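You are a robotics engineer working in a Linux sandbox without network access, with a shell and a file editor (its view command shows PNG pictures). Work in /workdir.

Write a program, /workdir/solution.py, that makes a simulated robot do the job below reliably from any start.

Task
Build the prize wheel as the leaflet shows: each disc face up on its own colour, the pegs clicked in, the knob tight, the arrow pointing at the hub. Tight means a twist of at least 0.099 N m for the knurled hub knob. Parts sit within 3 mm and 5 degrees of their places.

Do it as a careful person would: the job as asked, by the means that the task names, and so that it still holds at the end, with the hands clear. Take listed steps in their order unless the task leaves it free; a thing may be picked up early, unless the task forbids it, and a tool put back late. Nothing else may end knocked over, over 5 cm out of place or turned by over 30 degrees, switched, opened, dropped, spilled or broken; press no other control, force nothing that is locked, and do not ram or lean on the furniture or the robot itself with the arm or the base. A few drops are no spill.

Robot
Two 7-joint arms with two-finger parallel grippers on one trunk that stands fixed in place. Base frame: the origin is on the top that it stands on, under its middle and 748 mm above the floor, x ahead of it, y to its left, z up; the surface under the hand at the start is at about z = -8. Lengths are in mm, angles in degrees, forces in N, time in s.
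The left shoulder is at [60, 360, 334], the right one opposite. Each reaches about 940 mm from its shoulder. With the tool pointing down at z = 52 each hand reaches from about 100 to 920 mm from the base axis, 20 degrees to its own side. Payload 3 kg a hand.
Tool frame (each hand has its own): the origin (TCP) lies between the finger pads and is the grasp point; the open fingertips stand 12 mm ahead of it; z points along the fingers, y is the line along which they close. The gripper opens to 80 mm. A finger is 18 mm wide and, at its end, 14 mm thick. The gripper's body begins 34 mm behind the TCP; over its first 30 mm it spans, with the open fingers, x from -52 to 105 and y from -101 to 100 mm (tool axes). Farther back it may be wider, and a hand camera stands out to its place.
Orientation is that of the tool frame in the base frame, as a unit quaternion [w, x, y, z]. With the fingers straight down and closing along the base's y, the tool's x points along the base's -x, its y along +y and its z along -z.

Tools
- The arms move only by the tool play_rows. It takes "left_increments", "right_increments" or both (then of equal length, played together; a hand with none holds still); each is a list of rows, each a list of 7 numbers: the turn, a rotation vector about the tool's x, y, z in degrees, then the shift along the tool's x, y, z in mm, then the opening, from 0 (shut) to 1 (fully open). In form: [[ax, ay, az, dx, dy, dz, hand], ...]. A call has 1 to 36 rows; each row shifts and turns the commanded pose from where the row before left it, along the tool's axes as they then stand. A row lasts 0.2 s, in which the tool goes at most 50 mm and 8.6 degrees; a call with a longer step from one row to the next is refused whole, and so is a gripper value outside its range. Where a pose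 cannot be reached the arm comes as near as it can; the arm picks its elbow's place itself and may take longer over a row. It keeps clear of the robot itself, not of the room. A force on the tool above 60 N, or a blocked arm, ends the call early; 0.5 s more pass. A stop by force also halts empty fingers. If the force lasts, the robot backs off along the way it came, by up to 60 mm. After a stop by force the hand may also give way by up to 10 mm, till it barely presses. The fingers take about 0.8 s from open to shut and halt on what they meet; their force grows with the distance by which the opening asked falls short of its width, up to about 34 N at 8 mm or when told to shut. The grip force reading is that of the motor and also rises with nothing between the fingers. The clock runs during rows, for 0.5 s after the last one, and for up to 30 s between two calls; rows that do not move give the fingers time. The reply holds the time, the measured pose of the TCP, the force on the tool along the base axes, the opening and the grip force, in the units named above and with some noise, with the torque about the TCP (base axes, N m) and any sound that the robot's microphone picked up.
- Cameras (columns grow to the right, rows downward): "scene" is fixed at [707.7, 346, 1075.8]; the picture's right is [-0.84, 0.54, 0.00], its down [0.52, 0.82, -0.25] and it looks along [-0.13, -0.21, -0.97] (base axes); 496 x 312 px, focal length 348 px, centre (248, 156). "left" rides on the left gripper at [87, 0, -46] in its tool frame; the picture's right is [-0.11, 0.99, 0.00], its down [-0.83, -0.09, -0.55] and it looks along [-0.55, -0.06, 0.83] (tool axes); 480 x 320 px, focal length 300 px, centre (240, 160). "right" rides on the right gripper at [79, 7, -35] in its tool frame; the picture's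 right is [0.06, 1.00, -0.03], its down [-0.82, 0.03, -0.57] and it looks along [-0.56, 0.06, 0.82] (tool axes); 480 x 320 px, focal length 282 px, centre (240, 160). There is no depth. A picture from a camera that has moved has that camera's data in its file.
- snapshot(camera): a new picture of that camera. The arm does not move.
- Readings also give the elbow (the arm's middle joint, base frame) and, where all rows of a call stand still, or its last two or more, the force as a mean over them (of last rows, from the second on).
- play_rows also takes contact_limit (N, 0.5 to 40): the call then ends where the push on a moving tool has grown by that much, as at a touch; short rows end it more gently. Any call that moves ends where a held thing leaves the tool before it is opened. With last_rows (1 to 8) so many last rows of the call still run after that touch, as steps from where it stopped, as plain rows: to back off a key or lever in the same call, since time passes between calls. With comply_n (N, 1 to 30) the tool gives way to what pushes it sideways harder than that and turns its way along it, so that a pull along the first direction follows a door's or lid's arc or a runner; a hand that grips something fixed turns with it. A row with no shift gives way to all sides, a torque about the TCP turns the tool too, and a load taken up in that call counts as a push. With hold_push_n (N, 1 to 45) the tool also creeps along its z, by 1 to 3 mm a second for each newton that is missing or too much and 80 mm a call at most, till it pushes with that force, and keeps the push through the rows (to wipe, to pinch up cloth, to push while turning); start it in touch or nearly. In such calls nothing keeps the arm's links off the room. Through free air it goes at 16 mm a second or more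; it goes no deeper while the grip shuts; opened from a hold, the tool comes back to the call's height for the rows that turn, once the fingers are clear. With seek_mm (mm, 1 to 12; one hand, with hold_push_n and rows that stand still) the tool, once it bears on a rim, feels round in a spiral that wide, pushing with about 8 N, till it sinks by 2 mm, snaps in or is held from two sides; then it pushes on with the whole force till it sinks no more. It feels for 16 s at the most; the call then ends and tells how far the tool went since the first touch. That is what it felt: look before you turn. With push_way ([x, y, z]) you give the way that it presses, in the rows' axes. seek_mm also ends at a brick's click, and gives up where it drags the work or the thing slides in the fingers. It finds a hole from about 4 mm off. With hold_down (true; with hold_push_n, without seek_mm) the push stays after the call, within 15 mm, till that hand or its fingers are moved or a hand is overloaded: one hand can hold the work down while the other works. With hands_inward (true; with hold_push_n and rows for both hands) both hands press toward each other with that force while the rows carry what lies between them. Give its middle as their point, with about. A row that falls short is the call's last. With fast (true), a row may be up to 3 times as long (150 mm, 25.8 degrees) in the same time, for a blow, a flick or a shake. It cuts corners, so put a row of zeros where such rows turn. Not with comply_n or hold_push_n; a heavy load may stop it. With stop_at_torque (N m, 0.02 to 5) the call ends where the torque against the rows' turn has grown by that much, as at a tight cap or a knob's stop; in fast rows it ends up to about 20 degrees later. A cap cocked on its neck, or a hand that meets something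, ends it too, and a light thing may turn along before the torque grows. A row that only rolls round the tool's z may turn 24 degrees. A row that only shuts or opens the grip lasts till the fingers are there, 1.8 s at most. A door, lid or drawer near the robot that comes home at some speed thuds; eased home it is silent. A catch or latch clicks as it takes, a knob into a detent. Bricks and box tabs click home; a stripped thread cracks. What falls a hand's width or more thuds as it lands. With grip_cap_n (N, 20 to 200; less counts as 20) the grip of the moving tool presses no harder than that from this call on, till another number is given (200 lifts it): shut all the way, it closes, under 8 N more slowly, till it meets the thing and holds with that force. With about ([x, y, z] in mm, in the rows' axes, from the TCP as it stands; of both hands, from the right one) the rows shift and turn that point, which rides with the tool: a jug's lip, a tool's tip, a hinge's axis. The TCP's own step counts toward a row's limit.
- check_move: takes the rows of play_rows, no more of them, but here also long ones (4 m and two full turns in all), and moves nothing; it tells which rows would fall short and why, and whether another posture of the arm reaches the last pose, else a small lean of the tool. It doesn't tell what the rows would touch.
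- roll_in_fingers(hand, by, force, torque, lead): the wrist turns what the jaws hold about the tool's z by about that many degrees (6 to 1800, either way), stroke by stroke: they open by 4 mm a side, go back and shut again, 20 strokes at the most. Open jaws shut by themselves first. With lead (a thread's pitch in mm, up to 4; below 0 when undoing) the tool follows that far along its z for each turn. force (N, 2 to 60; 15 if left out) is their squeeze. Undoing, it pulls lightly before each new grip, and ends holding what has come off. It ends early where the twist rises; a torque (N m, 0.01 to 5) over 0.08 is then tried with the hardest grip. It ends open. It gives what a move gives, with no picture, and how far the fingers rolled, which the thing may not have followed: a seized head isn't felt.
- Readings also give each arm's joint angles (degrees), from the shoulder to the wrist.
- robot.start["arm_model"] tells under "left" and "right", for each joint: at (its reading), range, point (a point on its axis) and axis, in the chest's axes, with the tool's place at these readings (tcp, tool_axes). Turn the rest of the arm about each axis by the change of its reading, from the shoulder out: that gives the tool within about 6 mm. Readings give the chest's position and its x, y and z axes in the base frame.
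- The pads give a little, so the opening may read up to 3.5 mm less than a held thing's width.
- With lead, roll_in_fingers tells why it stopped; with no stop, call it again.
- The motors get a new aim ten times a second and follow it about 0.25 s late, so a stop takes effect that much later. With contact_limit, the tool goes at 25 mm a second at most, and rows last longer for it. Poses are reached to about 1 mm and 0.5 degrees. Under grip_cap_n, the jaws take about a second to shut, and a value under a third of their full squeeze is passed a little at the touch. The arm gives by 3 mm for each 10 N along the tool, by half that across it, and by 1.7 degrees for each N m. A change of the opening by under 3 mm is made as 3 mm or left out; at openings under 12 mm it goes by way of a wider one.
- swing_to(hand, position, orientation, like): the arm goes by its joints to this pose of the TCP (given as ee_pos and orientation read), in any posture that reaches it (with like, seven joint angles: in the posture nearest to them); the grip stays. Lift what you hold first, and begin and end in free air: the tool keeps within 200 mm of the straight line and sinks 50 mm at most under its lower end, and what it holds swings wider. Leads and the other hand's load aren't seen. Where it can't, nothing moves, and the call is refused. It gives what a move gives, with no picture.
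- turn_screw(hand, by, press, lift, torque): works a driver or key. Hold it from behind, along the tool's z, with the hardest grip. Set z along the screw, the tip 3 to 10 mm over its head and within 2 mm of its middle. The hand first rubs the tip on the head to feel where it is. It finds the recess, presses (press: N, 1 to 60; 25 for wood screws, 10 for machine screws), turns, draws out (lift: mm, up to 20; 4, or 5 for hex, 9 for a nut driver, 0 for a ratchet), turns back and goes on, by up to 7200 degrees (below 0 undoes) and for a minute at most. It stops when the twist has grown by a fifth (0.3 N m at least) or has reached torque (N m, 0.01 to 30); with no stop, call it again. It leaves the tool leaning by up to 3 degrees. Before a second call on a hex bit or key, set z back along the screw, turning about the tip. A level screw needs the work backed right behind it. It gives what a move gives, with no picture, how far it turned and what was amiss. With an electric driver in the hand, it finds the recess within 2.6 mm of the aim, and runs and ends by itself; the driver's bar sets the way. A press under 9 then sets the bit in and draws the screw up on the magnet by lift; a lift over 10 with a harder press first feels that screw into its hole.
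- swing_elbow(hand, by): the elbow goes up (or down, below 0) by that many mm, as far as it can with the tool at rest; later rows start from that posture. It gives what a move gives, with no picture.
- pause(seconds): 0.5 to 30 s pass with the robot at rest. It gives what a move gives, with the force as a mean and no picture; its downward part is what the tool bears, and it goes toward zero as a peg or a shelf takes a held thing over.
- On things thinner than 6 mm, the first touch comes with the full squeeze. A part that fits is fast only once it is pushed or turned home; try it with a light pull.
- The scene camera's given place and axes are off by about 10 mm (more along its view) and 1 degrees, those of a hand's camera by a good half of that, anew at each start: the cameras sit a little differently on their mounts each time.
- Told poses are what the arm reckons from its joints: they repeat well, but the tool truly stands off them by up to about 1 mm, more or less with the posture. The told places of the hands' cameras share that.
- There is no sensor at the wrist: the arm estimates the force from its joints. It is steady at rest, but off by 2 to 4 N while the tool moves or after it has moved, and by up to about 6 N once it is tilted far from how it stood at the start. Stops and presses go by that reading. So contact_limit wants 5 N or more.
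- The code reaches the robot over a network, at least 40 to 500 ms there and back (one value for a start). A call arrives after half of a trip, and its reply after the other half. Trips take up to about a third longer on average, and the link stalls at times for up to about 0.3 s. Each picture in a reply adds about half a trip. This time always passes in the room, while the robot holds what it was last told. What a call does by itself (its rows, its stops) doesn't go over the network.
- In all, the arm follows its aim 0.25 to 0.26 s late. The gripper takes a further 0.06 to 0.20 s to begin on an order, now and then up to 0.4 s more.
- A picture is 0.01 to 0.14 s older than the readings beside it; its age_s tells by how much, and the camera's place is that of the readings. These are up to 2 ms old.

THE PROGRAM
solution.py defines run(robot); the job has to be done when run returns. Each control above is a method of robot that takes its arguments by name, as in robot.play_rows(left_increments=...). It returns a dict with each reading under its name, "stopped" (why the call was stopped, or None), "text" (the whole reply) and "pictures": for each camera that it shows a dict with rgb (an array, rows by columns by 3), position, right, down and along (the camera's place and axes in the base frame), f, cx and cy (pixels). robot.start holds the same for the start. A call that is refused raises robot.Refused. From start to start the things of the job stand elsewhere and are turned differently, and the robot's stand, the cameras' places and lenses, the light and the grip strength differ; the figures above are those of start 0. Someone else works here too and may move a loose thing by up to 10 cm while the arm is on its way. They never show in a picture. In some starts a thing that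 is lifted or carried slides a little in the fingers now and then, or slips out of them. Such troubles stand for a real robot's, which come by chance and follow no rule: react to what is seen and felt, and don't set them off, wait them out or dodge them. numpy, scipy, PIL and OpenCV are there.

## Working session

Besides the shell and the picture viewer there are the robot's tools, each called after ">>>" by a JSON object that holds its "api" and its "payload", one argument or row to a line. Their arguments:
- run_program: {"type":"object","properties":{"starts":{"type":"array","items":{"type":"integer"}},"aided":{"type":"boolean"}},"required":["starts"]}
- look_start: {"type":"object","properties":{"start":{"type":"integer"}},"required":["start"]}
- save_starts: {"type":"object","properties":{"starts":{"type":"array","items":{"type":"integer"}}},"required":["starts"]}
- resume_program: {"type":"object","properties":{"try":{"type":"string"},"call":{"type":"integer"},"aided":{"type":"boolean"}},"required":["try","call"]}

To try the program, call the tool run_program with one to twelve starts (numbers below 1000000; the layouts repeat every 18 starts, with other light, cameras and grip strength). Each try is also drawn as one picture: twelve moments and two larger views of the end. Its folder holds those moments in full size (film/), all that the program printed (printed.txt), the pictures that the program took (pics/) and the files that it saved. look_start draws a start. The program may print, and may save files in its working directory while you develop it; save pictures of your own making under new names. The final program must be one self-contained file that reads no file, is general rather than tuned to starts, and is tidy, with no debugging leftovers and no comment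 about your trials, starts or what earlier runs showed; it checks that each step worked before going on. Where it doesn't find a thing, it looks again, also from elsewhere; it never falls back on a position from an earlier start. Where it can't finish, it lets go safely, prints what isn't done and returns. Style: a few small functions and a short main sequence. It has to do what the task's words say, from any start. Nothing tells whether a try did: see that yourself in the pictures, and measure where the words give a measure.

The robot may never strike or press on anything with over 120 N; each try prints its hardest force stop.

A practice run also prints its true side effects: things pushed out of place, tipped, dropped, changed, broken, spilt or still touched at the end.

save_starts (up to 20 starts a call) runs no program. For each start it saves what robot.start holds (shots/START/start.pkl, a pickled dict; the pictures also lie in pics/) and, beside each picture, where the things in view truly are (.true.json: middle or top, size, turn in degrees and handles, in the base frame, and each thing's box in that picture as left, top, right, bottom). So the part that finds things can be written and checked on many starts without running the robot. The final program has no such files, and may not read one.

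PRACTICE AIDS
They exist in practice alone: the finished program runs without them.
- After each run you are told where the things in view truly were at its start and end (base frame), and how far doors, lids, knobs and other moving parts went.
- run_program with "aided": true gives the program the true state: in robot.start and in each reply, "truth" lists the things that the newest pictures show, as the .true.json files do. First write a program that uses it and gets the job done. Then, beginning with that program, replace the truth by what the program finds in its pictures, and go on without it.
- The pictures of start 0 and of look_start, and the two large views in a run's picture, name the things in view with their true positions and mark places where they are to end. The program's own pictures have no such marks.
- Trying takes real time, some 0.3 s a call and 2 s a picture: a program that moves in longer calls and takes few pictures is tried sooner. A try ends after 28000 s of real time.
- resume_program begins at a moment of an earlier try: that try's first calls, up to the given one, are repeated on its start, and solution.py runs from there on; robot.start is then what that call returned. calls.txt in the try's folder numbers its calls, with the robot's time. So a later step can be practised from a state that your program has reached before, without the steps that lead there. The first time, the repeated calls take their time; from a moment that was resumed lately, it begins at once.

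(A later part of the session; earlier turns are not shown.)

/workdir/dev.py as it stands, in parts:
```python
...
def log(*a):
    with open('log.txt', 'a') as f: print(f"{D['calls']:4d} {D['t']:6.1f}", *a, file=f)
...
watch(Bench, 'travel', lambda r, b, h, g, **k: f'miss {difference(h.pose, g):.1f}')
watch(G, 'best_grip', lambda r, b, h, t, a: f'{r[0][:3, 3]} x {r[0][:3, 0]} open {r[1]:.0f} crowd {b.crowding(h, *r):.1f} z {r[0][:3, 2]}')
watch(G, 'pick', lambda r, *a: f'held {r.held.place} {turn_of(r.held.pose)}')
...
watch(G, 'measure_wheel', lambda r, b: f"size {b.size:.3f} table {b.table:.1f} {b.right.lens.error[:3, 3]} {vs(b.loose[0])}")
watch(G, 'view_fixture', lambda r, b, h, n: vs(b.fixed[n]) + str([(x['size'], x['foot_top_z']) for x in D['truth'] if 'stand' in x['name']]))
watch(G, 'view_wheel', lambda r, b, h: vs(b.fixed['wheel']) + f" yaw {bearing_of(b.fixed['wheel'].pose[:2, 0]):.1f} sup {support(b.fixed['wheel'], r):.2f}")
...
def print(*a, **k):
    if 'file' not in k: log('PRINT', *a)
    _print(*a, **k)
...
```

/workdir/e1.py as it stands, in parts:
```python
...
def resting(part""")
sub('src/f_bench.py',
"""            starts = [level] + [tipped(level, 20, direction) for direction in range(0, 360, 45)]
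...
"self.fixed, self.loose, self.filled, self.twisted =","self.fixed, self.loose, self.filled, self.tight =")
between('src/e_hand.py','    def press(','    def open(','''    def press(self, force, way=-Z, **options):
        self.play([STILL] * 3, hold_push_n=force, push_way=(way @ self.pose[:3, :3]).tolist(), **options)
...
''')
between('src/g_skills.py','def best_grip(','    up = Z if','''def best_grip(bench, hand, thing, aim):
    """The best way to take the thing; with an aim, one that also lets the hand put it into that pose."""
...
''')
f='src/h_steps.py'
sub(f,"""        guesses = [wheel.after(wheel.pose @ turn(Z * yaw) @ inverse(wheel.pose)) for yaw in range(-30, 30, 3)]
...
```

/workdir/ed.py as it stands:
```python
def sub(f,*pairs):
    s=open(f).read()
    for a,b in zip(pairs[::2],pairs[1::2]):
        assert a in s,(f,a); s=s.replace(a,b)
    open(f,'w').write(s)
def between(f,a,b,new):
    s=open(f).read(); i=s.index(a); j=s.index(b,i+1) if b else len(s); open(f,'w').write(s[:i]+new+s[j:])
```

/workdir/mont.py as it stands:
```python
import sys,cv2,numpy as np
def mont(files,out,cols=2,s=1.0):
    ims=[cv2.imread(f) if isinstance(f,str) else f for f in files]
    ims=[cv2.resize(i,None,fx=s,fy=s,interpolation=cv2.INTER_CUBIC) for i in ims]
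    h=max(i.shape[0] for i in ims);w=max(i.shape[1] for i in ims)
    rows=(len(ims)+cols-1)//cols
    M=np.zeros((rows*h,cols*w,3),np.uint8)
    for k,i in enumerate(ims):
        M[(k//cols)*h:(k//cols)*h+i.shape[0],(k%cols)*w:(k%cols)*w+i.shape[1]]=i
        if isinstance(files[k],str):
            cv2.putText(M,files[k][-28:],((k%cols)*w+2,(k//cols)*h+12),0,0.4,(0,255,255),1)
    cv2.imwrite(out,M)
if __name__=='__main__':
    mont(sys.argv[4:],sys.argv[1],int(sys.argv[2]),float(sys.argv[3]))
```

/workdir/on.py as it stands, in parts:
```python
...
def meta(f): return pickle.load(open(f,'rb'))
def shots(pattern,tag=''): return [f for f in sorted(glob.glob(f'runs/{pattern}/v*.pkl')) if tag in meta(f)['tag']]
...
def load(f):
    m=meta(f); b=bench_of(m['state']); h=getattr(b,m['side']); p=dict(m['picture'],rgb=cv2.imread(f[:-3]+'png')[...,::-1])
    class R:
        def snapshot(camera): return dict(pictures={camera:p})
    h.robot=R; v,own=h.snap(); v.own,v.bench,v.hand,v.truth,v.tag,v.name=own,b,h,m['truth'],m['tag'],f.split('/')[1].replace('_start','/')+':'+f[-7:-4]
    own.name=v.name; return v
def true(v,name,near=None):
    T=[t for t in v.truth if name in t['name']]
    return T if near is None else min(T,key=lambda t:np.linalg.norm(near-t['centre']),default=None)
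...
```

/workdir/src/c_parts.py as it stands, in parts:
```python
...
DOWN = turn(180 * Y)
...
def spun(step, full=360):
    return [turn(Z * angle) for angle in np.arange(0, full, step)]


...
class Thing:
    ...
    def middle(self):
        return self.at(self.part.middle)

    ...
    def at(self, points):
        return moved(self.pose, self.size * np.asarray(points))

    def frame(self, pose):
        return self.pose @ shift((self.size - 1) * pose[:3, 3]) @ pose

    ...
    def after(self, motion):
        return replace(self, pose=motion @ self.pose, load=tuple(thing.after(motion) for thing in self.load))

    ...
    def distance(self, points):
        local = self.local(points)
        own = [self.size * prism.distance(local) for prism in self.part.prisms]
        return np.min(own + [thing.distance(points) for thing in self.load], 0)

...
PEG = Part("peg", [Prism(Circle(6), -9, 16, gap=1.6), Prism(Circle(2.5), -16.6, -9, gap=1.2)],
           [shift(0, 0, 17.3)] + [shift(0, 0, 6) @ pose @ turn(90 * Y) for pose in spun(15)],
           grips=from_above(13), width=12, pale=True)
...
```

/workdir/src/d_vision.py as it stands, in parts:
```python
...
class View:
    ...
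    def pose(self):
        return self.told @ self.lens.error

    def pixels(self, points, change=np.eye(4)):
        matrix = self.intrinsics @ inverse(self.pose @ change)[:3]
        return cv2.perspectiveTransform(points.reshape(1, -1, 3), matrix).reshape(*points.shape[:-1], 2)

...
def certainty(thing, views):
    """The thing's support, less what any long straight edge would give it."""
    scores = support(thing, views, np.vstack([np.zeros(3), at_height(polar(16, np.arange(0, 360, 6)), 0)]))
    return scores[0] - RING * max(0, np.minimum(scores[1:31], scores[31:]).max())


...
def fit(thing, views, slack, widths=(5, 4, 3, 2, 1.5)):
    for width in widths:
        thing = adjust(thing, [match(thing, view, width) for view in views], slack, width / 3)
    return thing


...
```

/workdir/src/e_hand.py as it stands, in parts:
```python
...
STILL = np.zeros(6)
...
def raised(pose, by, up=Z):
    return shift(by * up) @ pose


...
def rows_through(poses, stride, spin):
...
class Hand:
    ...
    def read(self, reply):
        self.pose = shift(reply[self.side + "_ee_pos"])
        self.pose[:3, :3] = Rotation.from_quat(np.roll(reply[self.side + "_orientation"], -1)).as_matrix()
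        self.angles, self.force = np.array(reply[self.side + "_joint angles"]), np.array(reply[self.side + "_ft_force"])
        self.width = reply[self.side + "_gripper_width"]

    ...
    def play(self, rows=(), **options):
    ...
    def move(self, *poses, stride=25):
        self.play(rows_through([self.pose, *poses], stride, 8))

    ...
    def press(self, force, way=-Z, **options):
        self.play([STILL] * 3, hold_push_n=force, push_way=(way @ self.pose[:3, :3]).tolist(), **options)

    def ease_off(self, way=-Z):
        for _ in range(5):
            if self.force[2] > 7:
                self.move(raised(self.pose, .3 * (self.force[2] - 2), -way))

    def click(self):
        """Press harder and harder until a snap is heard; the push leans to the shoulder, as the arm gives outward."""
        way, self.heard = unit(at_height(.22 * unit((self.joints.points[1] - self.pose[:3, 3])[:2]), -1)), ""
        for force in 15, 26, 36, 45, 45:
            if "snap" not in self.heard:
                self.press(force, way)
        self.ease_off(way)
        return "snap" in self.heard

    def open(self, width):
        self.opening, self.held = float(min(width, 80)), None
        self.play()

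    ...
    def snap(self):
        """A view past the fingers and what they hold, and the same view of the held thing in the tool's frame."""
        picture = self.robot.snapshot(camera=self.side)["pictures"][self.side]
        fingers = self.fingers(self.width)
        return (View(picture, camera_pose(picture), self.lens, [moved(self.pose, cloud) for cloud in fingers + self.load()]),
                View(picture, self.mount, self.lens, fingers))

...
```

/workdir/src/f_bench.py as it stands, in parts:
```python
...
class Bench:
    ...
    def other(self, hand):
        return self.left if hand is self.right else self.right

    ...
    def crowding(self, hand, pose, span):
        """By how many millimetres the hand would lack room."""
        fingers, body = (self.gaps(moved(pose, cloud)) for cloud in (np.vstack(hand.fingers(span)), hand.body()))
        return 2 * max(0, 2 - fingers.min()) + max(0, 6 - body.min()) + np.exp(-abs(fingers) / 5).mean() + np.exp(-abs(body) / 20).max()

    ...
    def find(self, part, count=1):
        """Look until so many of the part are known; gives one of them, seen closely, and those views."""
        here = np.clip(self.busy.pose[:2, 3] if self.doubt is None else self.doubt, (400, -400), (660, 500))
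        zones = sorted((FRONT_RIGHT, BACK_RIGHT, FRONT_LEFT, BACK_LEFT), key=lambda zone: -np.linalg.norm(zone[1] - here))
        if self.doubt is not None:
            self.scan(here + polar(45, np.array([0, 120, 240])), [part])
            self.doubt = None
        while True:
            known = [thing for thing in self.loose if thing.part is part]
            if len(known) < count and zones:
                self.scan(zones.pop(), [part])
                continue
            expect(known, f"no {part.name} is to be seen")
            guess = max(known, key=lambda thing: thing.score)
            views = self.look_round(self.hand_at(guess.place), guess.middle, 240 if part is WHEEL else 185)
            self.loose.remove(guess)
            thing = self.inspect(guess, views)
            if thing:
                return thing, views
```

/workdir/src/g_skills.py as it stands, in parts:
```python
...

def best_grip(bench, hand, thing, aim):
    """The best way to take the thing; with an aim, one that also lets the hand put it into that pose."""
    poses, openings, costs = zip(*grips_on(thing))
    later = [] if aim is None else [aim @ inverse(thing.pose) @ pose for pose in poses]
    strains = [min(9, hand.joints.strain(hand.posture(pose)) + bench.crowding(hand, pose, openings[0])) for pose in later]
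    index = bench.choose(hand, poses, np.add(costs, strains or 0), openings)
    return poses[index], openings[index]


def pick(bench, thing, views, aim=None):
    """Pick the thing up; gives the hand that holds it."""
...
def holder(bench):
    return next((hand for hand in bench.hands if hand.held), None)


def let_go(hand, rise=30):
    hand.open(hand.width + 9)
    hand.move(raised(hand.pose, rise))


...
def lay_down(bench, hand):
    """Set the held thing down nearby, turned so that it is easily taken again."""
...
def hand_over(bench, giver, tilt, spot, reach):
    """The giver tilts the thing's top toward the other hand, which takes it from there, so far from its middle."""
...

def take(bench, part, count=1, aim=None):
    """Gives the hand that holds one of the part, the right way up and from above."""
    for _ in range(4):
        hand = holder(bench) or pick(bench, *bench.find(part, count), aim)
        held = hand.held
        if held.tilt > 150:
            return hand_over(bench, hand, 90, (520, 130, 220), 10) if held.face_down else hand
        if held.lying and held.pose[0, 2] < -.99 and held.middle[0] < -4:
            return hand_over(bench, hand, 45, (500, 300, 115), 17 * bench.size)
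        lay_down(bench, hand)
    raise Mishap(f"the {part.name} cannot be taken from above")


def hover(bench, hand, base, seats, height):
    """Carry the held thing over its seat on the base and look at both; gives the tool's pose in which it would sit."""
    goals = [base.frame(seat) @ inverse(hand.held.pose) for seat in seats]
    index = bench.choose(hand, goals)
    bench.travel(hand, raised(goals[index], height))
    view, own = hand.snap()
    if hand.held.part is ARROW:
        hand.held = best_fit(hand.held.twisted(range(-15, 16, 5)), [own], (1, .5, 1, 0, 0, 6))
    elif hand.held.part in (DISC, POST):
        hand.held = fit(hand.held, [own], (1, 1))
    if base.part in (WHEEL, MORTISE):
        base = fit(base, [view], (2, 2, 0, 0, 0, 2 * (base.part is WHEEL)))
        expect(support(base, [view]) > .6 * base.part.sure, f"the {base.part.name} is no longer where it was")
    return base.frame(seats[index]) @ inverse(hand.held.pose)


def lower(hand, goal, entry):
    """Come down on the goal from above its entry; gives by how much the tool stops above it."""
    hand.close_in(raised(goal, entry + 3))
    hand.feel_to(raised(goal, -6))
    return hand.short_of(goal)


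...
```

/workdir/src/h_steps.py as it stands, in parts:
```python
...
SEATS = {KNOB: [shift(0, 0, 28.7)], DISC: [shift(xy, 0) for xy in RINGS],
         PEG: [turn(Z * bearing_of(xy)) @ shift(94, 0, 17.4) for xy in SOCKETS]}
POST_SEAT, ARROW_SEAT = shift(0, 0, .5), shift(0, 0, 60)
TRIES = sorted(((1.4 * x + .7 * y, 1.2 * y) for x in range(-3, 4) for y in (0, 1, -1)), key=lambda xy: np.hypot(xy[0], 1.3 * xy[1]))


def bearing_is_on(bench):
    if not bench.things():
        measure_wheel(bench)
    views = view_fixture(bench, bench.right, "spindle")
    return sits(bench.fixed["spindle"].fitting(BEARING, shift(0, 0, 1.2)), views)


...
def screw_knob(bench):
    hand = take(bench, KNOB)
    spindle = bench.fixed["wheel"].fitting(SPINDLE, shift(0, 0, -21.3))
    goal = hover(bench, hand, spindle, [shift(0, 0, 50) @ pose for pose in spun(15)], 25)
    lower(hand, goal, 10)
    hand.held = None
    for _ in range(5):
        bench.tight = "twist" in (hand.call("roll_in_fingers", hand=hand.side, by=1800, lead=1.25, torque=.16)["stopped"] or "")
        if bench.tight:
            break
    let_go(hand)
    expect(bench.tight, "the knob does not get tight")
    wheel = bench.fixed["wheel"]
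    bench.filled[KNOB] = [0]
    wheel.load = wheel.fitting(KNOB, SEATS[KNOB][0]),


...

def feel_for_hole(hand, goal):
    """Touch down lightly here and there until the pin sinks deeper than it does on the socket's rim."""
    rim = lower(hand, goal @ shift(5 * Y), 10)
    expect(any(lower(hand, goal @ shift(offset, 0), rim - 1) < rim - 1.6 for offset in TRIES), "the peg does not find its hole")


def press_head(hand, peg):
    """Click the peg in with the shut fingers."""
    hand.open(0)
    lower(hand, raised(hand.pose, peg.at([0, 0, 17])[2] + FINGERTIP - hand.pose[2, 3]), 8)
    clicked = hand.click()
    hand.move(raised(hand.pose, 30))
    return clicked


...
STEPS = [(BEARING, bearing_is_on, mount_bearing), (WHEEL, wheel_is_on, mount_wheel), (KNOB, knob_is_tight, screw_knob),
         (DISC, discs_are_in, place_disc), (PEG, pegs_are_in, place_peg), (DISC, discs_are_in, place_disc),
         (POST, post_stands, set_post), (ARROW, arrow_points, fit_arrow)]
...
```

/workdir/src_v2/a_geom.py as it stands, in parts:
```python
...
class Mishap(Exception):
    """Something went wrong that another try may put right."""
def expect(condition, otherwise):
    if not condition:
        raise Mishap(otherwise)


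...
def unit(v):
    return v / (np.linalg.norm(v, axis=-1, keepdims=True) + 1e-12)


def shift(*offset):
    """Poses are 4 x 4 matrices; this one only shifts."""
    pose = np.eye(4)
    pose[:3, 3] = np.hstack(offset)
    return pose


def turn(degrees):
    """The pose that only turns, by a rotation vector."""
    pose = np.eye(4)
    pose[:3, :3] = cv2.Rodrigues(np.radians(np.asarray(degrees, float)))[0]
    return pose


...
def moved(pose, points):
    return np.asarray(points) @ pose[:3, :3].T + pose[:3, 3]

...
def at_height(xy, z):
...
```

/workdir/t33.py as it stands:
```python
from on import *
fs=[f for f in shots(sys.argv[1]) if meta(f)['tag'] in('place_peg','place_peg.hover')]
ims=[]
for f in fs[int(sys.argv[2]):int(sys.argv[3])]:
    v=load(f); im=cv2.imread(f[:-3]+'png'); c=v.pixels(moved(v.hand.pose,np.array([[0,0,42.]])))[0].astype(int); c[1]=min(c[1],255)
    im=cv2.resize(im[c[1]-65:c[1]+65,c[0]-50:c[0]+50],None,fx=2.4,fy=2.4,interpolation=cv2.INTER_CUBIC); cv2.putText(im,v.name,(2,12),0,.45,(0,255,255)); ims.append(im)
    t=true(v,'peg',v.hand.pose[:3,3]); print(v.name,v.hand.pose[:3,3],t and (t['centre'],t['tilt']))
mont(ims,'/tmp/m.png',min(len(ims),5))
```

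View /tmp/m.png

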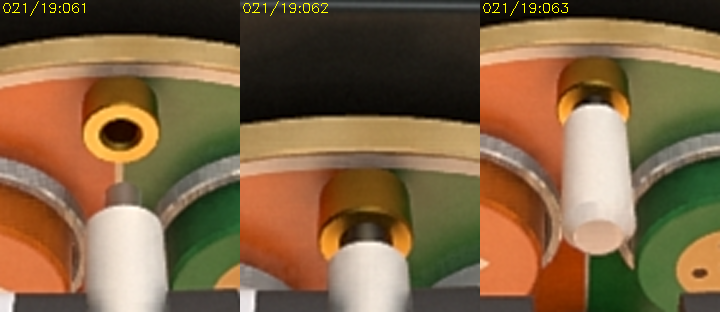

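```bash
cd /workdir
cat > e2.py <<'E'
from ed import *
sub('src/f_bench.py',
"""            self.loose.remove(guess)
            thing = self.inspect""","""            self.loose.remove(guess)
            self.loose = [other for other in self.loose if other.score > 1.3 * other.part.sure
                          or np.linalg.norm(other.middle - guess.middle) > 70 or certainty(other, views) > .75 * other.part.sure]
            thing = self.inspect""")
between('src/g_skills.py','def take(','def hover(','''def first_to_move(bench, thing):
    """The thing itself or, where the fingers have no room round it, the neighbour that hems it in."""
    skin = thing.at(thing.part.skin)
    near = [other for other in bench.loose if other.distance(skin).min() < 18 and other.score > other.part.sure]
    if not near or bench.crowding(bench.busy, *best_grip(bench, bench.busy, thing)) < 4:
        return thing
    bench.loose[bench.loose.index(near[0])] = thing
    return near[0]


def take(bench, part, count=1, aim=None):
    """Gives the hand that holds one of the part, the right way up and from above."""
    for _ in range(5):
        if not holder(bench):
            thing, views = bench.find(part, count)
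            first = first_to_move(bench, thing)
            pick(bench, first, views, aim if first is thing else None)
        hand = holder(bench)
        held = hand.held
        if held.part is part and held.tilt > 120 and not held.lying:
            return hand_over(bench, hand, 90, (520, 130, 220), 10) if held.face_down else hand
        if held.part is part and held.lying and held.pose[0, 2] < -.99 and held.middle[0] < -4:
            return hand_over(bench, hand, 45, (500, 300, 115), 17 * bench.size)
        lay_down(bench, hand)
    raise Mishap(f"the {part.name} cannot be taken from above")


''')
sub('src/g_skills.py',"def best_grip(bench, hand, thing, aim):","def best_grip(bench, hand, thing, aim=None):")
sub('dev.py',"lambda r, b, h, t, a:","lambda r, b, h, t, a=0:")
E
./py e2.py; cat > ex/x1.py <<'E'
def place_peg(bench):
    hand = take(bench, PEG)
    wheel = bench.fixed["wheel"]
    socket = min(set(range(6)) - set(bench.filled[PEG]), key=lambda k: wheel.frame(SEATS[PEG][k])[1, 3])
    hand.held.pose[:3,:3]=DOWN[:3,:3]
    def H():
        goal=hover(bench, hand, bench.fixed["wheel"], [SEATS[PEG][socket] @ turn(Z*a) for a in (90,-90)], 24)
        bench.fixed['wheel']=fit(bench.fixed['wheel'],[hand.snap()[0]],(2,2,0,0,0,3))
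        return goal
    for how in 'CAD':
      for o in [(0,0),(1,0),(-1,0),(0,1),(0,-1),(2,0),(-2,0),(0,2),(0,-2)][:9 if how=='C' else 5]:
        goal = H(); w=bench.fixed['wheel']; S=w.frame(SEATS[PEG][socket]); r,t=S[:3,0],S[:3,1]
        tip=hand.held.at([0,0,-17.2]); T0=moved(goal,tip)
        way = unit(at_height(.2 * unit((hand.joints.points[1] - hand.pose[:3, 3])[:2]), -1))
        rel=lambda: np.round((moved(hand.pose,tip)-T0)@S[:3,:3],1)
        g=shift(o[0]*r+o[1]*t)@goal; hand.heard=''; out=[]
        if how=='C':
            P=moved(g,tip); gt=shift(P)@turn(12*t)@shift(-P)@g
            lower(hand, shift(-2.5*r)@gt, 9); out+=[rel()]
            down=(-hand.pose[2,:3]).tolist()
            hand.play([STILL]*2+rows_through([hand.pose,shift(4.5*r)@hand.pose],1.2,3), hold_push_n=9, push_way=down); out+=[rel(),hand.force@S[:3,:3]]
            P=moved(hand.pose,tip)
            hand.play(rows_through([shift(P)@turn(-a*t)@shift(-P)@hand.pose for a in range(0,13,2)],3,3), hold_push_n=12, push_way=down); out+=[rel(),hand.force@S[:3,:3]]
            hand.press(18,way); out+=[rel(),hand.force@S[:3,:3]]
        elif how=='A':
            lower(hand,g,9); out+=[rel()]; hand.press(18,way); hand.press(18,way); out+=[rel(),hand.force@S[:3,:3]]
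        else:
            lower(hand,g,9); out+=[rel()]; hand.press(16,seek_mm=2.5); out+=[rel(),hand.force@S[:3,:3]]
        hand.ease_off(way); hand.snap()
        log('GRID', how, o, *out, 'end', rel(), hand.heard, hand.width)
        if 'snap' in hand.heard:
            let_go(hand,40); bench.filled[PEG].append(socket); return
        hand.move(raised(hand.pose,18),stride=4)
    raise SystemError('done')
STEPS[4]=(PEG,pegs_are_in,place_peg)
E
python3 build.py resume=runs/019_start19/s0296.pkl extra=ex/x1.py limit=900
```

```text
1559 lines
```

>>> {"api": "resume_program", "payload": {
  "try": "019_start19",
  "call": 296,
  "aided": true
}}

```text
start 19: the program ran to its end; ended at 982 s after 272 calls; force stops 0; side effects: pw peg5 is still touched; picture: runs/022_start19/film.png
truly, at the start (base frame, mm): prize wheel stand middle [484.0, 28.0, 31.0], turned 85.0 degrees; nylon bearing middle [636.0, -234.0, 12.0], turned 112.0 degrees; six-colour prize wheel middle [467.0, -273.0, 24.0], turned 39.0 degrees; red prize disc middle [379.0, 351.0, 8.0], turned -119.0 degrees; yellow prize disc middle [510.0, 326.0, 13.0], turned -144.0 degrees; green prize disc middle [411.0, 271.0, 13.0], turned -175.0 degrees; orange prize disc middle [373.0, 459.0, 1.0], turned 58.0 degrees; blue prize disc middle [507.0, 442.0, 13.0], turned -6.0 degrees; purple prize disc middle [486.0, 250.0, 13.0], turned 25.0 degrees; pointer post middle [598.0, -398.0, 43.0], turned -158.0 degrees; arrow pointer middle [616.0, 503.0, 0.0], turned -155.0 degrees; rim peg middle [563.0, 177.0, 0.0], turned 12.0 degrees; rim peg middle [569.0, 262.0, 11.0], turned 135.0 degrees; rim peg middle [620.0, 385.0, 11.0], turned 94.0 degrees; rim peg middle [628.0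, 163.0, 0.0], turned 6.0 degrees; rim peg middle [695.0, 243.0, 11.0], turned 114.0 degrees
truly, at the end (base frame, mm): prize wheel stand middle [484.0, 28.0, 31.0], turned 85.0 degrees; six-colour prize wheel middle [484.0, 28.0, 43.0], turned 113.0 degrees; red prize disc middle [459.0, 88.0, 40.0], turned -152.0 degrees; yellow prize disc middle [421.0, 35.0, 40.0], turned -32.0 degrees; green prize disc middle [446.0, -23.0, 40.0], turned 73.0 degrees; orange prize disc middle [510.0, -31.0, 40.0], turned 35.0 degrees; blue prize disc middle [548.0, 21.0, 40.0], turned -44.0 degrees; purple prize disc middle [523.0, 80.0, 40.0], turned 48.0 degrees; pointer post middle [598.0, -398.0, 43.0], turned -158.0 degrees; arrow pointer middle [616.0, 503.0, 0.0], turned -155.0 degrees; rim peg middle [563.0, 177.0, 0.0], turned 12.0 degrees; rim peg middle [569.0, 262.0, 12.0], turned 135.0 degrees; rim peg middle [557.0, 477.0, 0.0], turned -106.0 degrees; rim peg middle [628.0, 163.0, 0.0], turned 6.0 degrees; rim peg middle [695.0, 243.0, 12.0], turned 114.0 degrees; rim peg middle [475.0, -64.0, 71.0], turned 127.0 degrees
Traceback (most recent call last):
  File "solution.py", line 1515, in run
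    try: _run(spy)
         ~~~~^^^^^
  File "solution.py", line 1415, in run
    if not carry_out(bench, *step):
           ~~~~~~~~~^^^^^^^^^^^^^^
  File "solution.py", line 1508, in carry_out
    return _carry(b, part, done, work)
  File "solution.py", line 1401, in carry_out
    work(bench)
    ~~~~^^^^^^^
  File "solution.py", line 1558, in place_peg
    raise SystemError('done')
SystemError: done

end 981.9 calls 568 pics 65
```

```bash
cd /workdir; grep "GRID\|RAMP\|PRINT" runs/022_start19/log.txt | sed 's/, / /g; s/  */ /g; s/\[ /[/g; s/ \]/]/g' | cut -c11-190 | head -70
```

```text
 GRID C (0 0) [-1. 1.6 4.7] [0. 1.4 2.9] [-6.4 -0.5 10.7] [1.6 1.6 2.7] [-2.1 -1.3 11.2] [1.6 2.6 2.6] [-3.6 -2.5 19.2] end [2. 2.3 3.2] 10.8
 GRID C (1 0) [-0.4 0.7 4.6] [0.9 0.9 2.9] [-4.8 -1.2 9.4] [2.1 2.2 2.6] [-4.6 -2.9 9.6] [2.2 2.4 2.4] [-6.8 -2. 19.4] end [3.2 1. 3.9] 10.8
 GRID C (-1 0) [-2.9 0.9 4.8] [-0.3 0.6 2.8] [-1.3 -1.3 8.4] [0.7 1.4 2.3] [-3.2 -2.2 10.2] [0.9 2.2 1.9] [-5.8 -2.5 19.5] end [1.4 1.5 2.8] 10.8
 GRID C (0 1) [-2.2 1.8 4.3] [0.3 1.5 2.6] [-4.4 -1.6 8.5] [1.9 2. 2.2] [-1.1 -1.6 9.] [1.8 2.5 2.] [-4.2 -2.6 19.2] end [2.4 2.5 3.] 10.8
 GRID C (0 -1) [-1.7 -1.2 4.7] [0.4 -1. 2.9] [-4. -0.8 9.6] [1.9 -0.2 2.2] [-2.5 -0.3 11.] [2. 0.2 2.1] [-4.6 -1.6 18.6] end [2.2 -0.5 2.7] 10.8
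 GRID C (2 0) [-0.3 1.2 4.] [0.9 1.5 2.4] [-5.4 -1.9 10.9] [2.1 1.7 2.1] [-5. -1.6 10.2] [2. 2.2 2.] [-6. -3.5 20.] end [2.8 1.8 2.9] 10.8
 GRID C (-2 0) [-4.3 0.4 5.5] [-0.9 0.4 2.5] [-1.9 -2.1 7.7] [0.6 1.2 1.8] [-0. -2.1 10.9] [0.7 1.6 1.4] [-0.5 -2.5 18.9] end [0.9 0.9 2.3] 10.8
 GRID C (0 2) [-2.1 2.7 4.6] [0. 2.6 2.8] [-2.6 -2.1 6.9] [1.4 3.7 2.] [-0.9 -2.6 10.3] [1.3 4.3 1.8] [-3.5 -4.1 20.5] end [2.1 3.4 2.4] 10.8
 GRID C (0 -2) [-1.6 -1.2 5.7] [0.1 -1.5 4.2] [-4.8 -2. 10.1] [2.1 -0.3 3.6] [-2.4 -2.2 12.5] [2.1 0. 3.4] [-3.4 -3.2 18.7] end [2.3 -0.5 4.] 10.8
 GRID A (0 0) [1.1 1.6 4.9] [0.6 0.2 2.9] [0.5 0.5 17.3] end [0.7 -0. 3.6] 10.8
 GRID A (1 0) [1. 0.8 5.4] [1. 0.6 2.8] [0.6 -1.7 18.3] end [1. 0.3 3.5] 10.8
 GRID A (-1 0) [-0.3 1. 4.8] [0.3 0.8 2.8] [3. -1.2 18.] end [-0.3 0.2 3.9] 10.8
 GRID A (0 1) [0.2 1.6 5.3] [0.4 1.9 3.3] [1.2 -2.1 19.2] end [0.3 1.1 3.5] 10.8
 GRID A (0 -1) [1.2 -0.7 4.7] [0.6 -0.2 2.9] [-0.6 -1. 17.9] end [0.8 -1.1 3.7] 10.8
 GRID D (0 0) [0.3 0.5 5.1] [-0.2 3.3 3.4] [1.7 -3.9 9.3] end [-0.8 3.7 3.8] 10.8
 GRID D (1 0) [1.5 -0.3 4.9] [2.1 -2.1 3.] [-8.4 1.4 9.4] end [3. -3.4 4.1] 10.8
 GRID D (-1 0) [-0.7 0.5 4.2] [1.5 0.5 3.3] [0.9 -0.7 3.8] end [1.5 0.5 3.3] 10.8
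 GRID D (0 1) [-0. 2.5 4.3] [1.5 2.3 2.2] [-4.9 -0.9 8.1] end [2.3 2.1 2.8] 10.8
 GRID D (0 -1) [0.5 -0.7 3.5] [-0.2 1.9 2.1] [-1.3 -1.2 8.5] end [0.2 1.9 2.5] 10.8
 PRINT Traceback (most recent call last):
 PRINT end 981.9 calls 568 pics 65
```

```bash
cd /workdir && sed -i "s/in('place_peg','place_peg.hover')/in(sys.argv[4:] or ('place_peg','place_peg.hover'))/; s/\[0,0,42.\]/[0,0,30.]/; s/c\[1\]=min(c\[1\],255)/c[1]=min(c[1],280)/; s/c\[1\]-65:c\[1\]+65,c\[0\]-50:c\[0\]+50\],None,fx=2.4,fy=2.4/c[1]-40:c[1]+40,c[0]-32:c[0]+32],None,fx=3,fy=3/; s/min(len(ims),5)/min(len(ims),7)/" t33.py && cat > t34.py <<'E'
import re
from on import *
L=open(f'runs/{sys.argv[1]}/log.txt').read().split('\n'); ns=[int(L[i-1].split()[3]) for i,l in enumerate(L) if 'GRID' in l]
ims=[]
for n in ns:
    f=f'runs/{sys.argv[1]}/v{n:03d}.pkl'
    v=load(f); im=cv2.imread(f[:-3]+'png'); c=v.pixels(moved(v.hand.pose,np.array([[0,0,30.]])))[0].astype(int); c[1]=min(c[1],280)
    im=cv2.convertScaleAbs(cv2.resize(im[c[1]-40:c[1]+40,c[0]-32:c[0]+32],None,fx=3,fy=3,interpolation=cv2.INTER_CUBIC),alpha=1.8); cv2.putText(im,v.name,(2,12),0,.45,(0,255,255)); ims.append(im)
    t=true(v,'peg',v.hand.pose[:3,3]); w=true(v,'six'); print(n,v.hand.pose[:3,3],t and (t['centre'],t['tilt']),w and (w[0]['foot_top_z'],w[0]['tilt']))
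mont(ims,'/tmp/m.png',7)
E
./py t34.py 022_start19
```

```text
11 [478.9 -67.6  66.3] ([479.0, -67.0, 55.0], 1) ([21.0, 65.0], 2)
14 [478.8 -68.3  67. ] ([479.0, -68.0, 56.0], 2) ([21.0, 65.0], 1)
17 [479.1 -67.3  65.9] ([479.0, -67.0, 55.0], 2) ([21.0, 65.0], 2)
20 [480.2 -67.8  66.1] ([480.0, -67.0, 55.0], 3) ([21.0, 65.0], 2)
23 [477.8 -67.3  65.8] ([478.0, -67.0, 55.0], 3) ([21.0, 65.0], 2)
26 [479.1 -68.3  66. ] ([480.0, -68.0, 56.0], 3) ([21.0, 65.0], 2)
29 [478.5 -66.4  65.4] ([479.0, -66.0, 55.0], 3) ([21.0, 65.0], 2)
32 [481.2 -67.5  65.5] ([481.0, -67.0, 55.0], 3) ([21.0, 65.0], 2)
35 [478.8 -67.6  67.1] ([479.0, -67.0, 55.0], 3) ([21.0, 65.0], 2)
38 [477.8 -65.5  66.7] ([478.0, -65.0, 55.0], 3) ([21.0, 65.0], 2)
41 [476.9 -66.1  66.6] ([477.0, -66.0, 55.0], 3) ([21.0, 65.0], 2)
44 [476.5 -64.6  67. ] ([477.0, -65.0, 55.0], 3) ([21.0, 65.0], 2)
47 [476.5 -65.6  66.6] ([477.0, -65.0, 55.0], 3) ([21.0, 65.0], 2)
50 [473.7 -65.7  66.8] ([474.0, -66.0, 55.0], 3) ([21.0, 65.0], 2)
53 [477.1 -64.1  66.9] ([477.0, -64.0, 56.0], 3) ([21.0, 65.0], 2)
56 [472.  -68.1  67.2] ([472.0, -68.0, 56.0], 3) ([21.0, 65.0], 1)
59 [471.9 -67.   66.4] ([472.0, -67.0, 56.0], 3) ([21.0, 65.0], 1)
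62 [473.1 -67.   65.9] ([474.0, -67.0, 56.0], 3) ([21.0, 65.0], 2)
65 [474.6 -65.2  65.6] ([475.0, -65.0, 56.0], 3) ([21.0, 65.0], 2)
```

View /tmp/m.png

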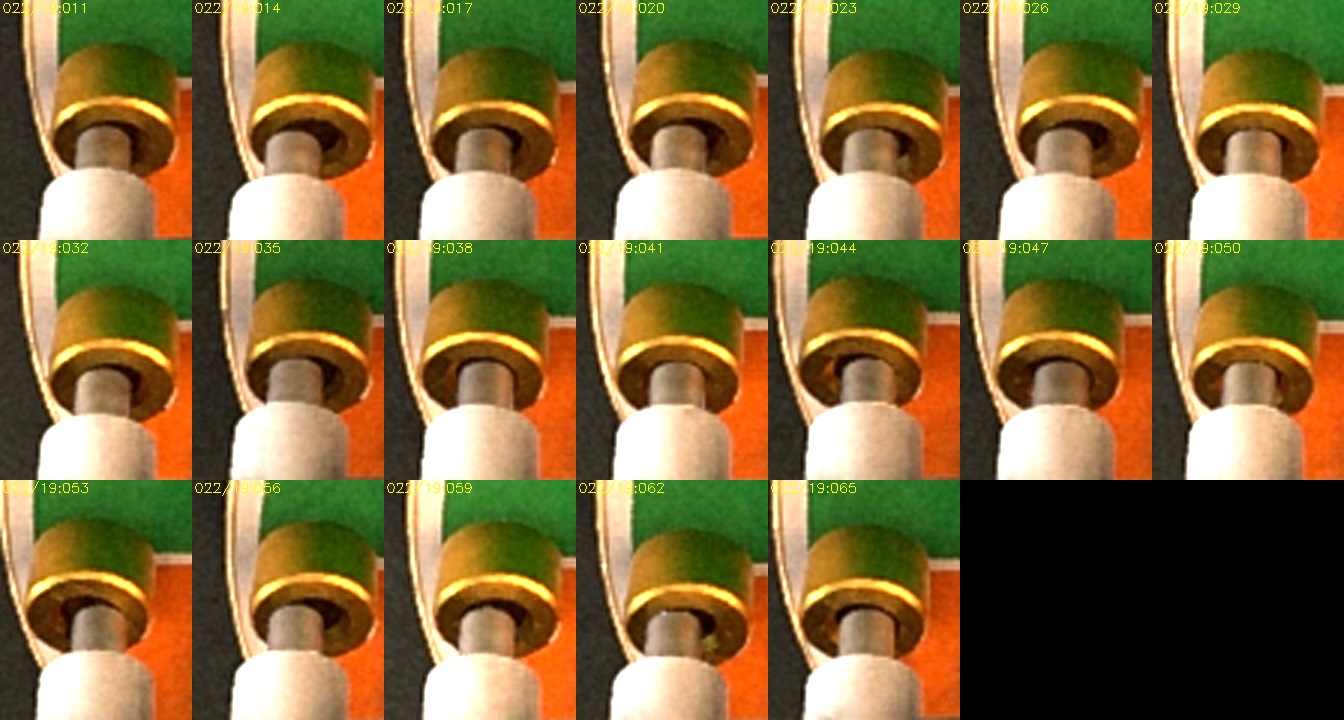

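```bash
cd /workdir
cat > e3.py <<'E'
from ed import *
f='src/h_steps.py'
between(f,'def feel_for_hole','def press_head','')
between(f,'TRIES =','\n\n\ndef bearing_is_on','')
sub(f,"    feel_for_hole(hand, goal)\n","    lower(hand, goal, 10)\n","shift(0, 0, 60)\n\n\n\n","shift(0, 0, 60)\n\n\n")
sub('src/e_hand.py',".22 * unit((self.joints.points[1] - self.pose[:3, 3])[:2])","(self.joints.points[1] - self.pose[:3, 3])[:2] / 3000")
E
./py e3.py; cat > ex/x1.py <<'E'
def place_peg(bench):
    hand = take(bench, PEG)
    wheel = bench.fixed["wheel"]
    socket = min(set(range(6)) - set(bench.filled[PEG]), key=lambda k: wheel.frame(SEATS[PEG][k])[1, 3])
    goal = hover(bench, hand, wheel, [SEATS[PEG][socket] @ pose for pose in spun(15)], 24)
    peg = hand.held.after(goal)
    lower(hand, goal, 10)
    way = unit(at_height((hand.joints.points[1] - hand.pose[:3, 3])[:2]/3000, -1))
    hand.press(18,way); hand.ease_off(way); hand.snap()
    let_go(hand, 40); hand.snap()
    ok=press_head(hand, peg); hand.snap(); log('CLICKED',ok)
    expect(ok, "the peg did not click in")
    bench.filled[PEG].append(socket)
STEPS[4]=(PEG,pegs_are_in,place_peg)
E
python3 build.py resume=runs/019_start19/s0296.pkl extra=ex/x1.py limit=1250
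```

```text
1531 lines
```

>>> {"api": "resume_program", "payload": {
  "try": "019_start19",
  "call": 296,
  "aided": true
}}

```text
start 19: the program ran to its end; ended at 1324 s after 492 calls; force stops 1, the hardest at 60 N; side effects: none; picture: runs/023_start19/film.png
truly, at the start (base frame, mm): prize wheel stand middle [484.0, 28.0, 31.0], turned 85.0 degrees; nylon bearing middle [636.0, -234.0, 12.0], turned 112.0 degrees; six-colour prize wheel middle [467.0, -273.0, 24.0], turned 39.0 degrees; red prize disc middle [379.0, 351.0, 8.0], turned -119.0 degrees; yellow prize disc middle [510.0, 326.0, 13.0], turned -144.0 degrees; green prize disc middle [411.0, 271.0, 13.0], turned -175.0 degrees; orange prize disc middle [373.0, 459.0, 1.0], turned 58.0 degrees; blue prize disc middle [507.0, 442.0, 13.0], turned -6.0 degrees; purple prize disc middle [486.0, 250.0, 13.0], turned 25.0 degrees; pointer post middle [598.0, -398.0, 43.0], turned -158.0 degrees; arrow pointer middle [616.0, 503.0, 0.0], turned -155.0 degrees; rim peg middle [563.0, 177.0, 0.0], turned 12.0 degrees; rim peg middle [569.0, 262.0, 11.0], turned 135.0 degrees; rim peg middle [620.0, 385.0, 11.0], turned 94.0 degrees; rim peg middle [628.0, 163.0, 0.0], turned 6.0 degrees; rim peg middle [695.0, 243.0, 11.0], turned 114.0 degrees
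truly, at the end (base frame, mm): prize wheel stand middle [497.0, 26.0, 31.0], turned 86.0 degrees; six-colour prize wheel middle [497.0, 26.0, 43.0], turned 114.0 degrees; red prize disc middle [471.0, 85.0, 40.0], turned -144.0 degrees; orange prize disc middle [522.0, -33.0, 40.0], turned 32.0 degrees; blue prize disc middle [560.0, 19.0, 40.0], turned -36.0 degrees; purple prize disc middle [534.0, 77.0, 40.0], turned 48.0 degrees; pointer post middle [598.0, -398.0, 43.0], turned -158.0 degrees; arrow pointer middle [549.0, 376.0, 12.0], turned 152.0 degrees; rim peg middle [631.0, -37.0, 0.0], turned 75.0 degrees; rim peg middle [556.0, -14.0, 39.0], turned 70.0 degrees; rim peg middle [421.0, 82.0, 50.0], turned 83.0 degrees; yellow station plug middle [471.0, 528.0, -1.0], turned 66.0 degrees; red station plug middle [465.0, 485.0, -1.0], turned 61.0 degrees; purple station plug middle [473.0, 615.0, -1.0], turned 68.0 degrees; wheel parts board middle [509.0, -288.0, 8.0], turned 71.0 degrees; red station lead middle [276.0, 556.0, -3.0]
Mishap: the peg did not click in
Mishap: the peg did not click in
Mishap: the fingers met something beside the peg
    try: _run(spy)
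         ~~~~^^^^^
  File "solution.py", line 1408, in run
    if not carry_out(bench, *step):
           ~~~~~~~~~^^^^^^^^^^^^^^
  File "solution.py", line 1501, in carry_out
    return _carry(b, part, done, work)
  File "solution.py", line 1392, in carry_out
    if is_done(bench):
       ~~~~~~~^^^^^^^
  File "solution.py", line 1499, in done
    if D['t'] > LIMIT: raise SystemError('time limit')
                       ^^^^^^^^^^^^^^^^^^^^^^^^^^^^^^^
SystemError: time limit

end 1323.8 calls 788 pics 92
```

```bash
cd /workdir; grep "CLICKED\|PRINT\|click.press\|LOWER\|BEST" runs/023_start19/log.txt | sed 's/, / /g; s/  */ /g; s/\[ /[/g; s/ \]/]/g; s/q \[[^]]*\]//' | cut -c1-110 | head -80
```

```text
 311 640.6 BEST_GRIP [669.1 333. 36.5] x [-0.5 0.9 -0.] open 26 crowd 0.1 z [0. -0. -1.]
 325 660.8 LOWER 5.1 off [1. -0.5]
 337 672.2 LOWER 6.0 off [0.8 -0.3]
 338 673.3 l click.press 3 [477.3 -64.9 84.0] F [-1.7 -1.8 14.0] w 0.0  
 339 674.5 l click.press 3 [477.4 -65.2 82.9] F [-1.4 -1.6 25.0] w 0.0  
 340 675.7 l click.press 3 [477.8 -65.0 82.7] F [-3.0 -0.1 36.7] w 0.0  
 341 676.8 l click.press 3 [477.4 -64.9 76.6] F [-1.4 -1.7 34.9] w 0.0  {'heard': 'snap'}
 346 680.1 CLICKED True
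 354 692.7 BEST_GRIP [557. 476.4 7.8] x [-0.4 -0.9 -0.] open 40 crowd 5.2 z [0. 0. -1.]
 354 692.7 BEST_GRIP [608.5 499. 8.] x [-0.7 -0.7 -0.] open 40 crowd 0.3 z [0. 0. -1.]
 370 718.7 BEST_GRIP [557.1 476.3 7.8] x [-0.3 -1. -0.] open 38 crowd 0.7 z [0. 0. -1.]
 386 744.0 BEST_GRIP [594.4 405.3 20.] x [-1. 0.3 -0.] open 22 crowd 0.3 z [0. -0. -1.]
 413 787.1 LOWER 5.3 off [1.1 0.5]
 425 798.4 LOWER -5.5 off [0.4 0.1]
 426 799.6 r click.press 3 [558.9 -25.1 57.5] F [-1.5 -0.1 -0.2] w 0.0  
 427 800.8 r click.press 3 [559.1 -26.4 51.8] F [-0.6 -1.0 20.5] w 0.0  
 428 801.9 r click.press 3 [559.4 -26.0 51.5] F [-2.5 -0.3 35.6] w 0.0  
 429 803.1 r click.press 3 [559.9 -25.8 51.1] F [-3.2 -0.4 45.6] w 0.0  
 430 804.2 r click.press 3 [560.1 -25.6 51.1] F [-3.3 -0.4 45.9] w 0.0  
 435 807.5 CLICKED False
 435 807.5 PRINT Mishap: the peg did not click in
 450 842.5 BEST_GRIP [572.8 -54.3 36.5] x [0.5 -0.9 -0.] open 26 crowd 1.1 z [-0. 0. -1.]
 464 860.5 LOWER -0.1 off [1. 0.4]
 476 872.0 LOWER 6.5 off [0.4 -0.5]
 477 873.1 r click.press 3 [560.1 -25.8 84.8] F [-0.8 -1.4 16.8] w 0.0  
 478 874.3 r click.press 3 [560.6 -25.3 84.5] F [-2.8 -2.8 27.3] w 0.0  
 479 875.4 r click.press 3 [561.2 -25.0 84.4] F [-2.0 -2.2 35.7] w 0.0  
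 480 876.3 r click.press 3 [561.7 -24.0 85.8] F [-0.2 -2.4 6.3] w 3.4  {'stopped': 'the force on the tool pass
 481 877.5 r click.press 3 [562.9 -23.2 84.7] F [-1.9 -3.4 36.4] w 0.0  
 486 880.7 CLICKED False
 486 880.7 PRINT Mishap: the peg did not click in
 502 920.1 BEST_GRIP [563. 177.1 7.8] x [-0. 1. -0.] open 40 crowd 0.9 z [-0. -0. -1.]
 518 948.8 BEST_GRIP [513.2 260.7 20.] x [-0.9 0.3 -0.] open 22 crowd 0.3 z [0. -0. -1.]
 547 995.1 LOWER 6.5 off [0.5 0.2]
 559 1006.2 LOWER 5.5 off [0.3 0.6]
 560 1007.4 r click.press 3 [563.8 -21.4 83.8] F [-1.8 -1.3 16.1] w 0.0  
 561 1008.5 r click.press 3 [563.7 -21.4 82.0] F [-1.4 0.0 22.9] w 0.0  
 562 1009.7 r click.press 3 [563.8 -21.7 77.1] F [-1.2 -0.1 29.1] w 0.0  {'heard': 'snap'}
 567 1012.9 CLICKED True
 576 1030.1 BEST_GRIP [564.2 256.6 20.] x [-0.7 -0.7 -0.] open 22 crowd 0.3 z [0. 0. -1.]
 603 1072.7 LOWER 6.3 off [1.1 0.6]
 614 1082.9 LOWER 6.3 off [0.6 1.3]
 615 1084.0 r click.press 3 [399.8 -13.4 84.0] F [-0.8 -1.8 14.4] w 0.0  
 616 1085.2 r click.press 3 [399.7 -13.3 81.9] F [-1.3 -2.2 23.0] w 0.0  
 617 1086.3 r click.press 3 [399.8 -14.0 77.0] F [-2.0 -0.7 32.9] w 0.0  {'heard': 'snap'}
 622 1089.6 CLICKED True
 631 1104.4 BEST_GRIP [700.2 245.3 20.] x [0.9 0.4 -0.] open 22 crowd 0.3 z [-0. -0. -1.]
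 660 1150.9 LOWER 7.3 off [0.4 0.6]
 673 1162.1 LOWER 6.2 off [0.7 0.8]
 674 1163.3 r click.press 3 [567.0 71.0 83.9] F [-0.8 0.0 12.9] w 0.0  
 675 1164.5 r click.press 3 [567.6 70.8 81.9] F [-1.6 -0.8 23.7] w 0.0  
 676 1165.6 r click.press 3 [567.4 70.5 80.7] F [-2.2 -1.0 35.0] w 0.0  
 677 1166.8 r click.press 3 [567.6 70.6 76.6] F [-0.6 -0.1 43.3] w 0.0  {'heard': 'snap'}
 683 1170.8 CLICKED True
 692 1185.5 BEST_GRIP [621.1 161.7 7.8] x [-1. -0.1 -0.] open 16 crowd 1.0 z [0. 0. -1.]
 721 1230.2 LOWER 5.6 off [0.9 0.7]
 733 1241.8 LOWER 5.7 off [1.3 0.9]
 734 1243.0 r click.press 3 [405.1 78.6 83.6] F [-1.5 -1.6 14.0] w 0.0  
 735 1244.1 r click.press 3 [405.2 78.5 82.4] F [-1.0 -0.5 17.2] w 0.0  
 736 1245.3 r click.press 3 [404.6 78.6 76.9] F [-0.5 -1.8 33.5] w 0.0  {'heard': 'snap'}
 741 1248.5 CLICKED True
 749 1259.8 BEST_GRIP [554.9 -29.8 47.1] x [-1. 0.2 -0.] open 40 crowd 6.0 z [0. 0. -1.]
 765 1289.5 BEST_GRIP [672.4 -47.1 7.8] x [1. -0.2 -0.] open 17 crowd 0.7 z [-0. 0. -1.]
 781 1315.1 BEST_GRIP [624.7 -35.2 7.8] x [-1. 0.3 -0.] open 22 crowd 1.1 z [0. -0. -1.]
 787 1322.8 PRINT Mishap: the fingers met something beside the peg
 788 1323.8 PRINT try: _run(spy)
 788 1323.8 PRINT end 1323.8 calls 788 pics 92
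```

```bash
cd /workdir && cat > t33.py <<'E'
from on import *
fs=[f for f in shots(sys.argv[1]) if meta(f)['tag'] in('place_peg',)]
ims=[]
for f in fs:
    v=load(f); im=cv2.imread(f[:-3]+'png'); w=v.bench.fixed['wheel']; P=min((w.frame(s)[:3,3] for s in SEATS[PEG]),key=lambda p:np.linalg.norm((p-v.hand.pose[:3,3])[:2]))
    c=v.pixels(P[None]-6*Z)[0].astype(int); c[1]=min(c[1],275)
    im=cv2.convertScaleAbs(cv2.resize(im[c[1]-45:c[1]+45,c[0]-36:c[0]+36],None,fx=2.6,fy=2.6,interpolation=cv2.INTER_CUBIC),alpha=1.5); cv2.putText(im,v.name,(2,12),0,.45,(0,255,255)); ims.append(im)
    t=true(v,'peg',v.hand.pose[:3,3]); print(v.name,v.hand.pose[:3,3],t and (t['centre'],t['tilt']),[x['centre'] for x in true(v,'stand')])
mont(ims[::3]+ims[1::3]+ims[2::3],'/tmp/m.png',len(ims)//3)
E
./py t33.py 023_start19 | head -9
```

```text
023/19:010 [477.2 -65.5  67.7] ([478.0, -66.0, 55.0], 0) [[484.0, 28.0, 31.0]]
023/19:011 [476.6 -63.8 105.3] ([478.0, -65.0, 59.0], 2) [[484.0, 28.0, 31.0]]
023/19:012 [475.6 -62.9 105.3] ([477.0, -64.0, 51.0], 4) [[484.0, 28.0, 31.0]]
023/19:025 [562.3 -24.2  71.2] ([563.0, -24.0, 55.0], 0) [[484.0, 28.0, 31.0]]
023/19:026 [561.8 -23.9 109.6] ([573.0, -56.0, 30.0], 176) [[484.0, 28.0, 31.0]]
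023/19:027 [558.4 -26.6  79.8] ([573.0, -55.0, 30.0], 180) [[484.0, 28.0, 31.0]]
023/19:037 [561.1 -24.9  63.3] ([561.0, -25.0, 56.0], 180) [[484.0, 28.0, 31.0]]
023/19:038 [560.4 -25.8 101.1] ([561.0, -25.0, 58.0], 178) [[484.0, 28.0, 31.0]]
023/19:039 [561.5 -24.3 113.6] ([549.0, -30.0, 39.0], 90) [[484.0, 28.0, 31.0]]
```

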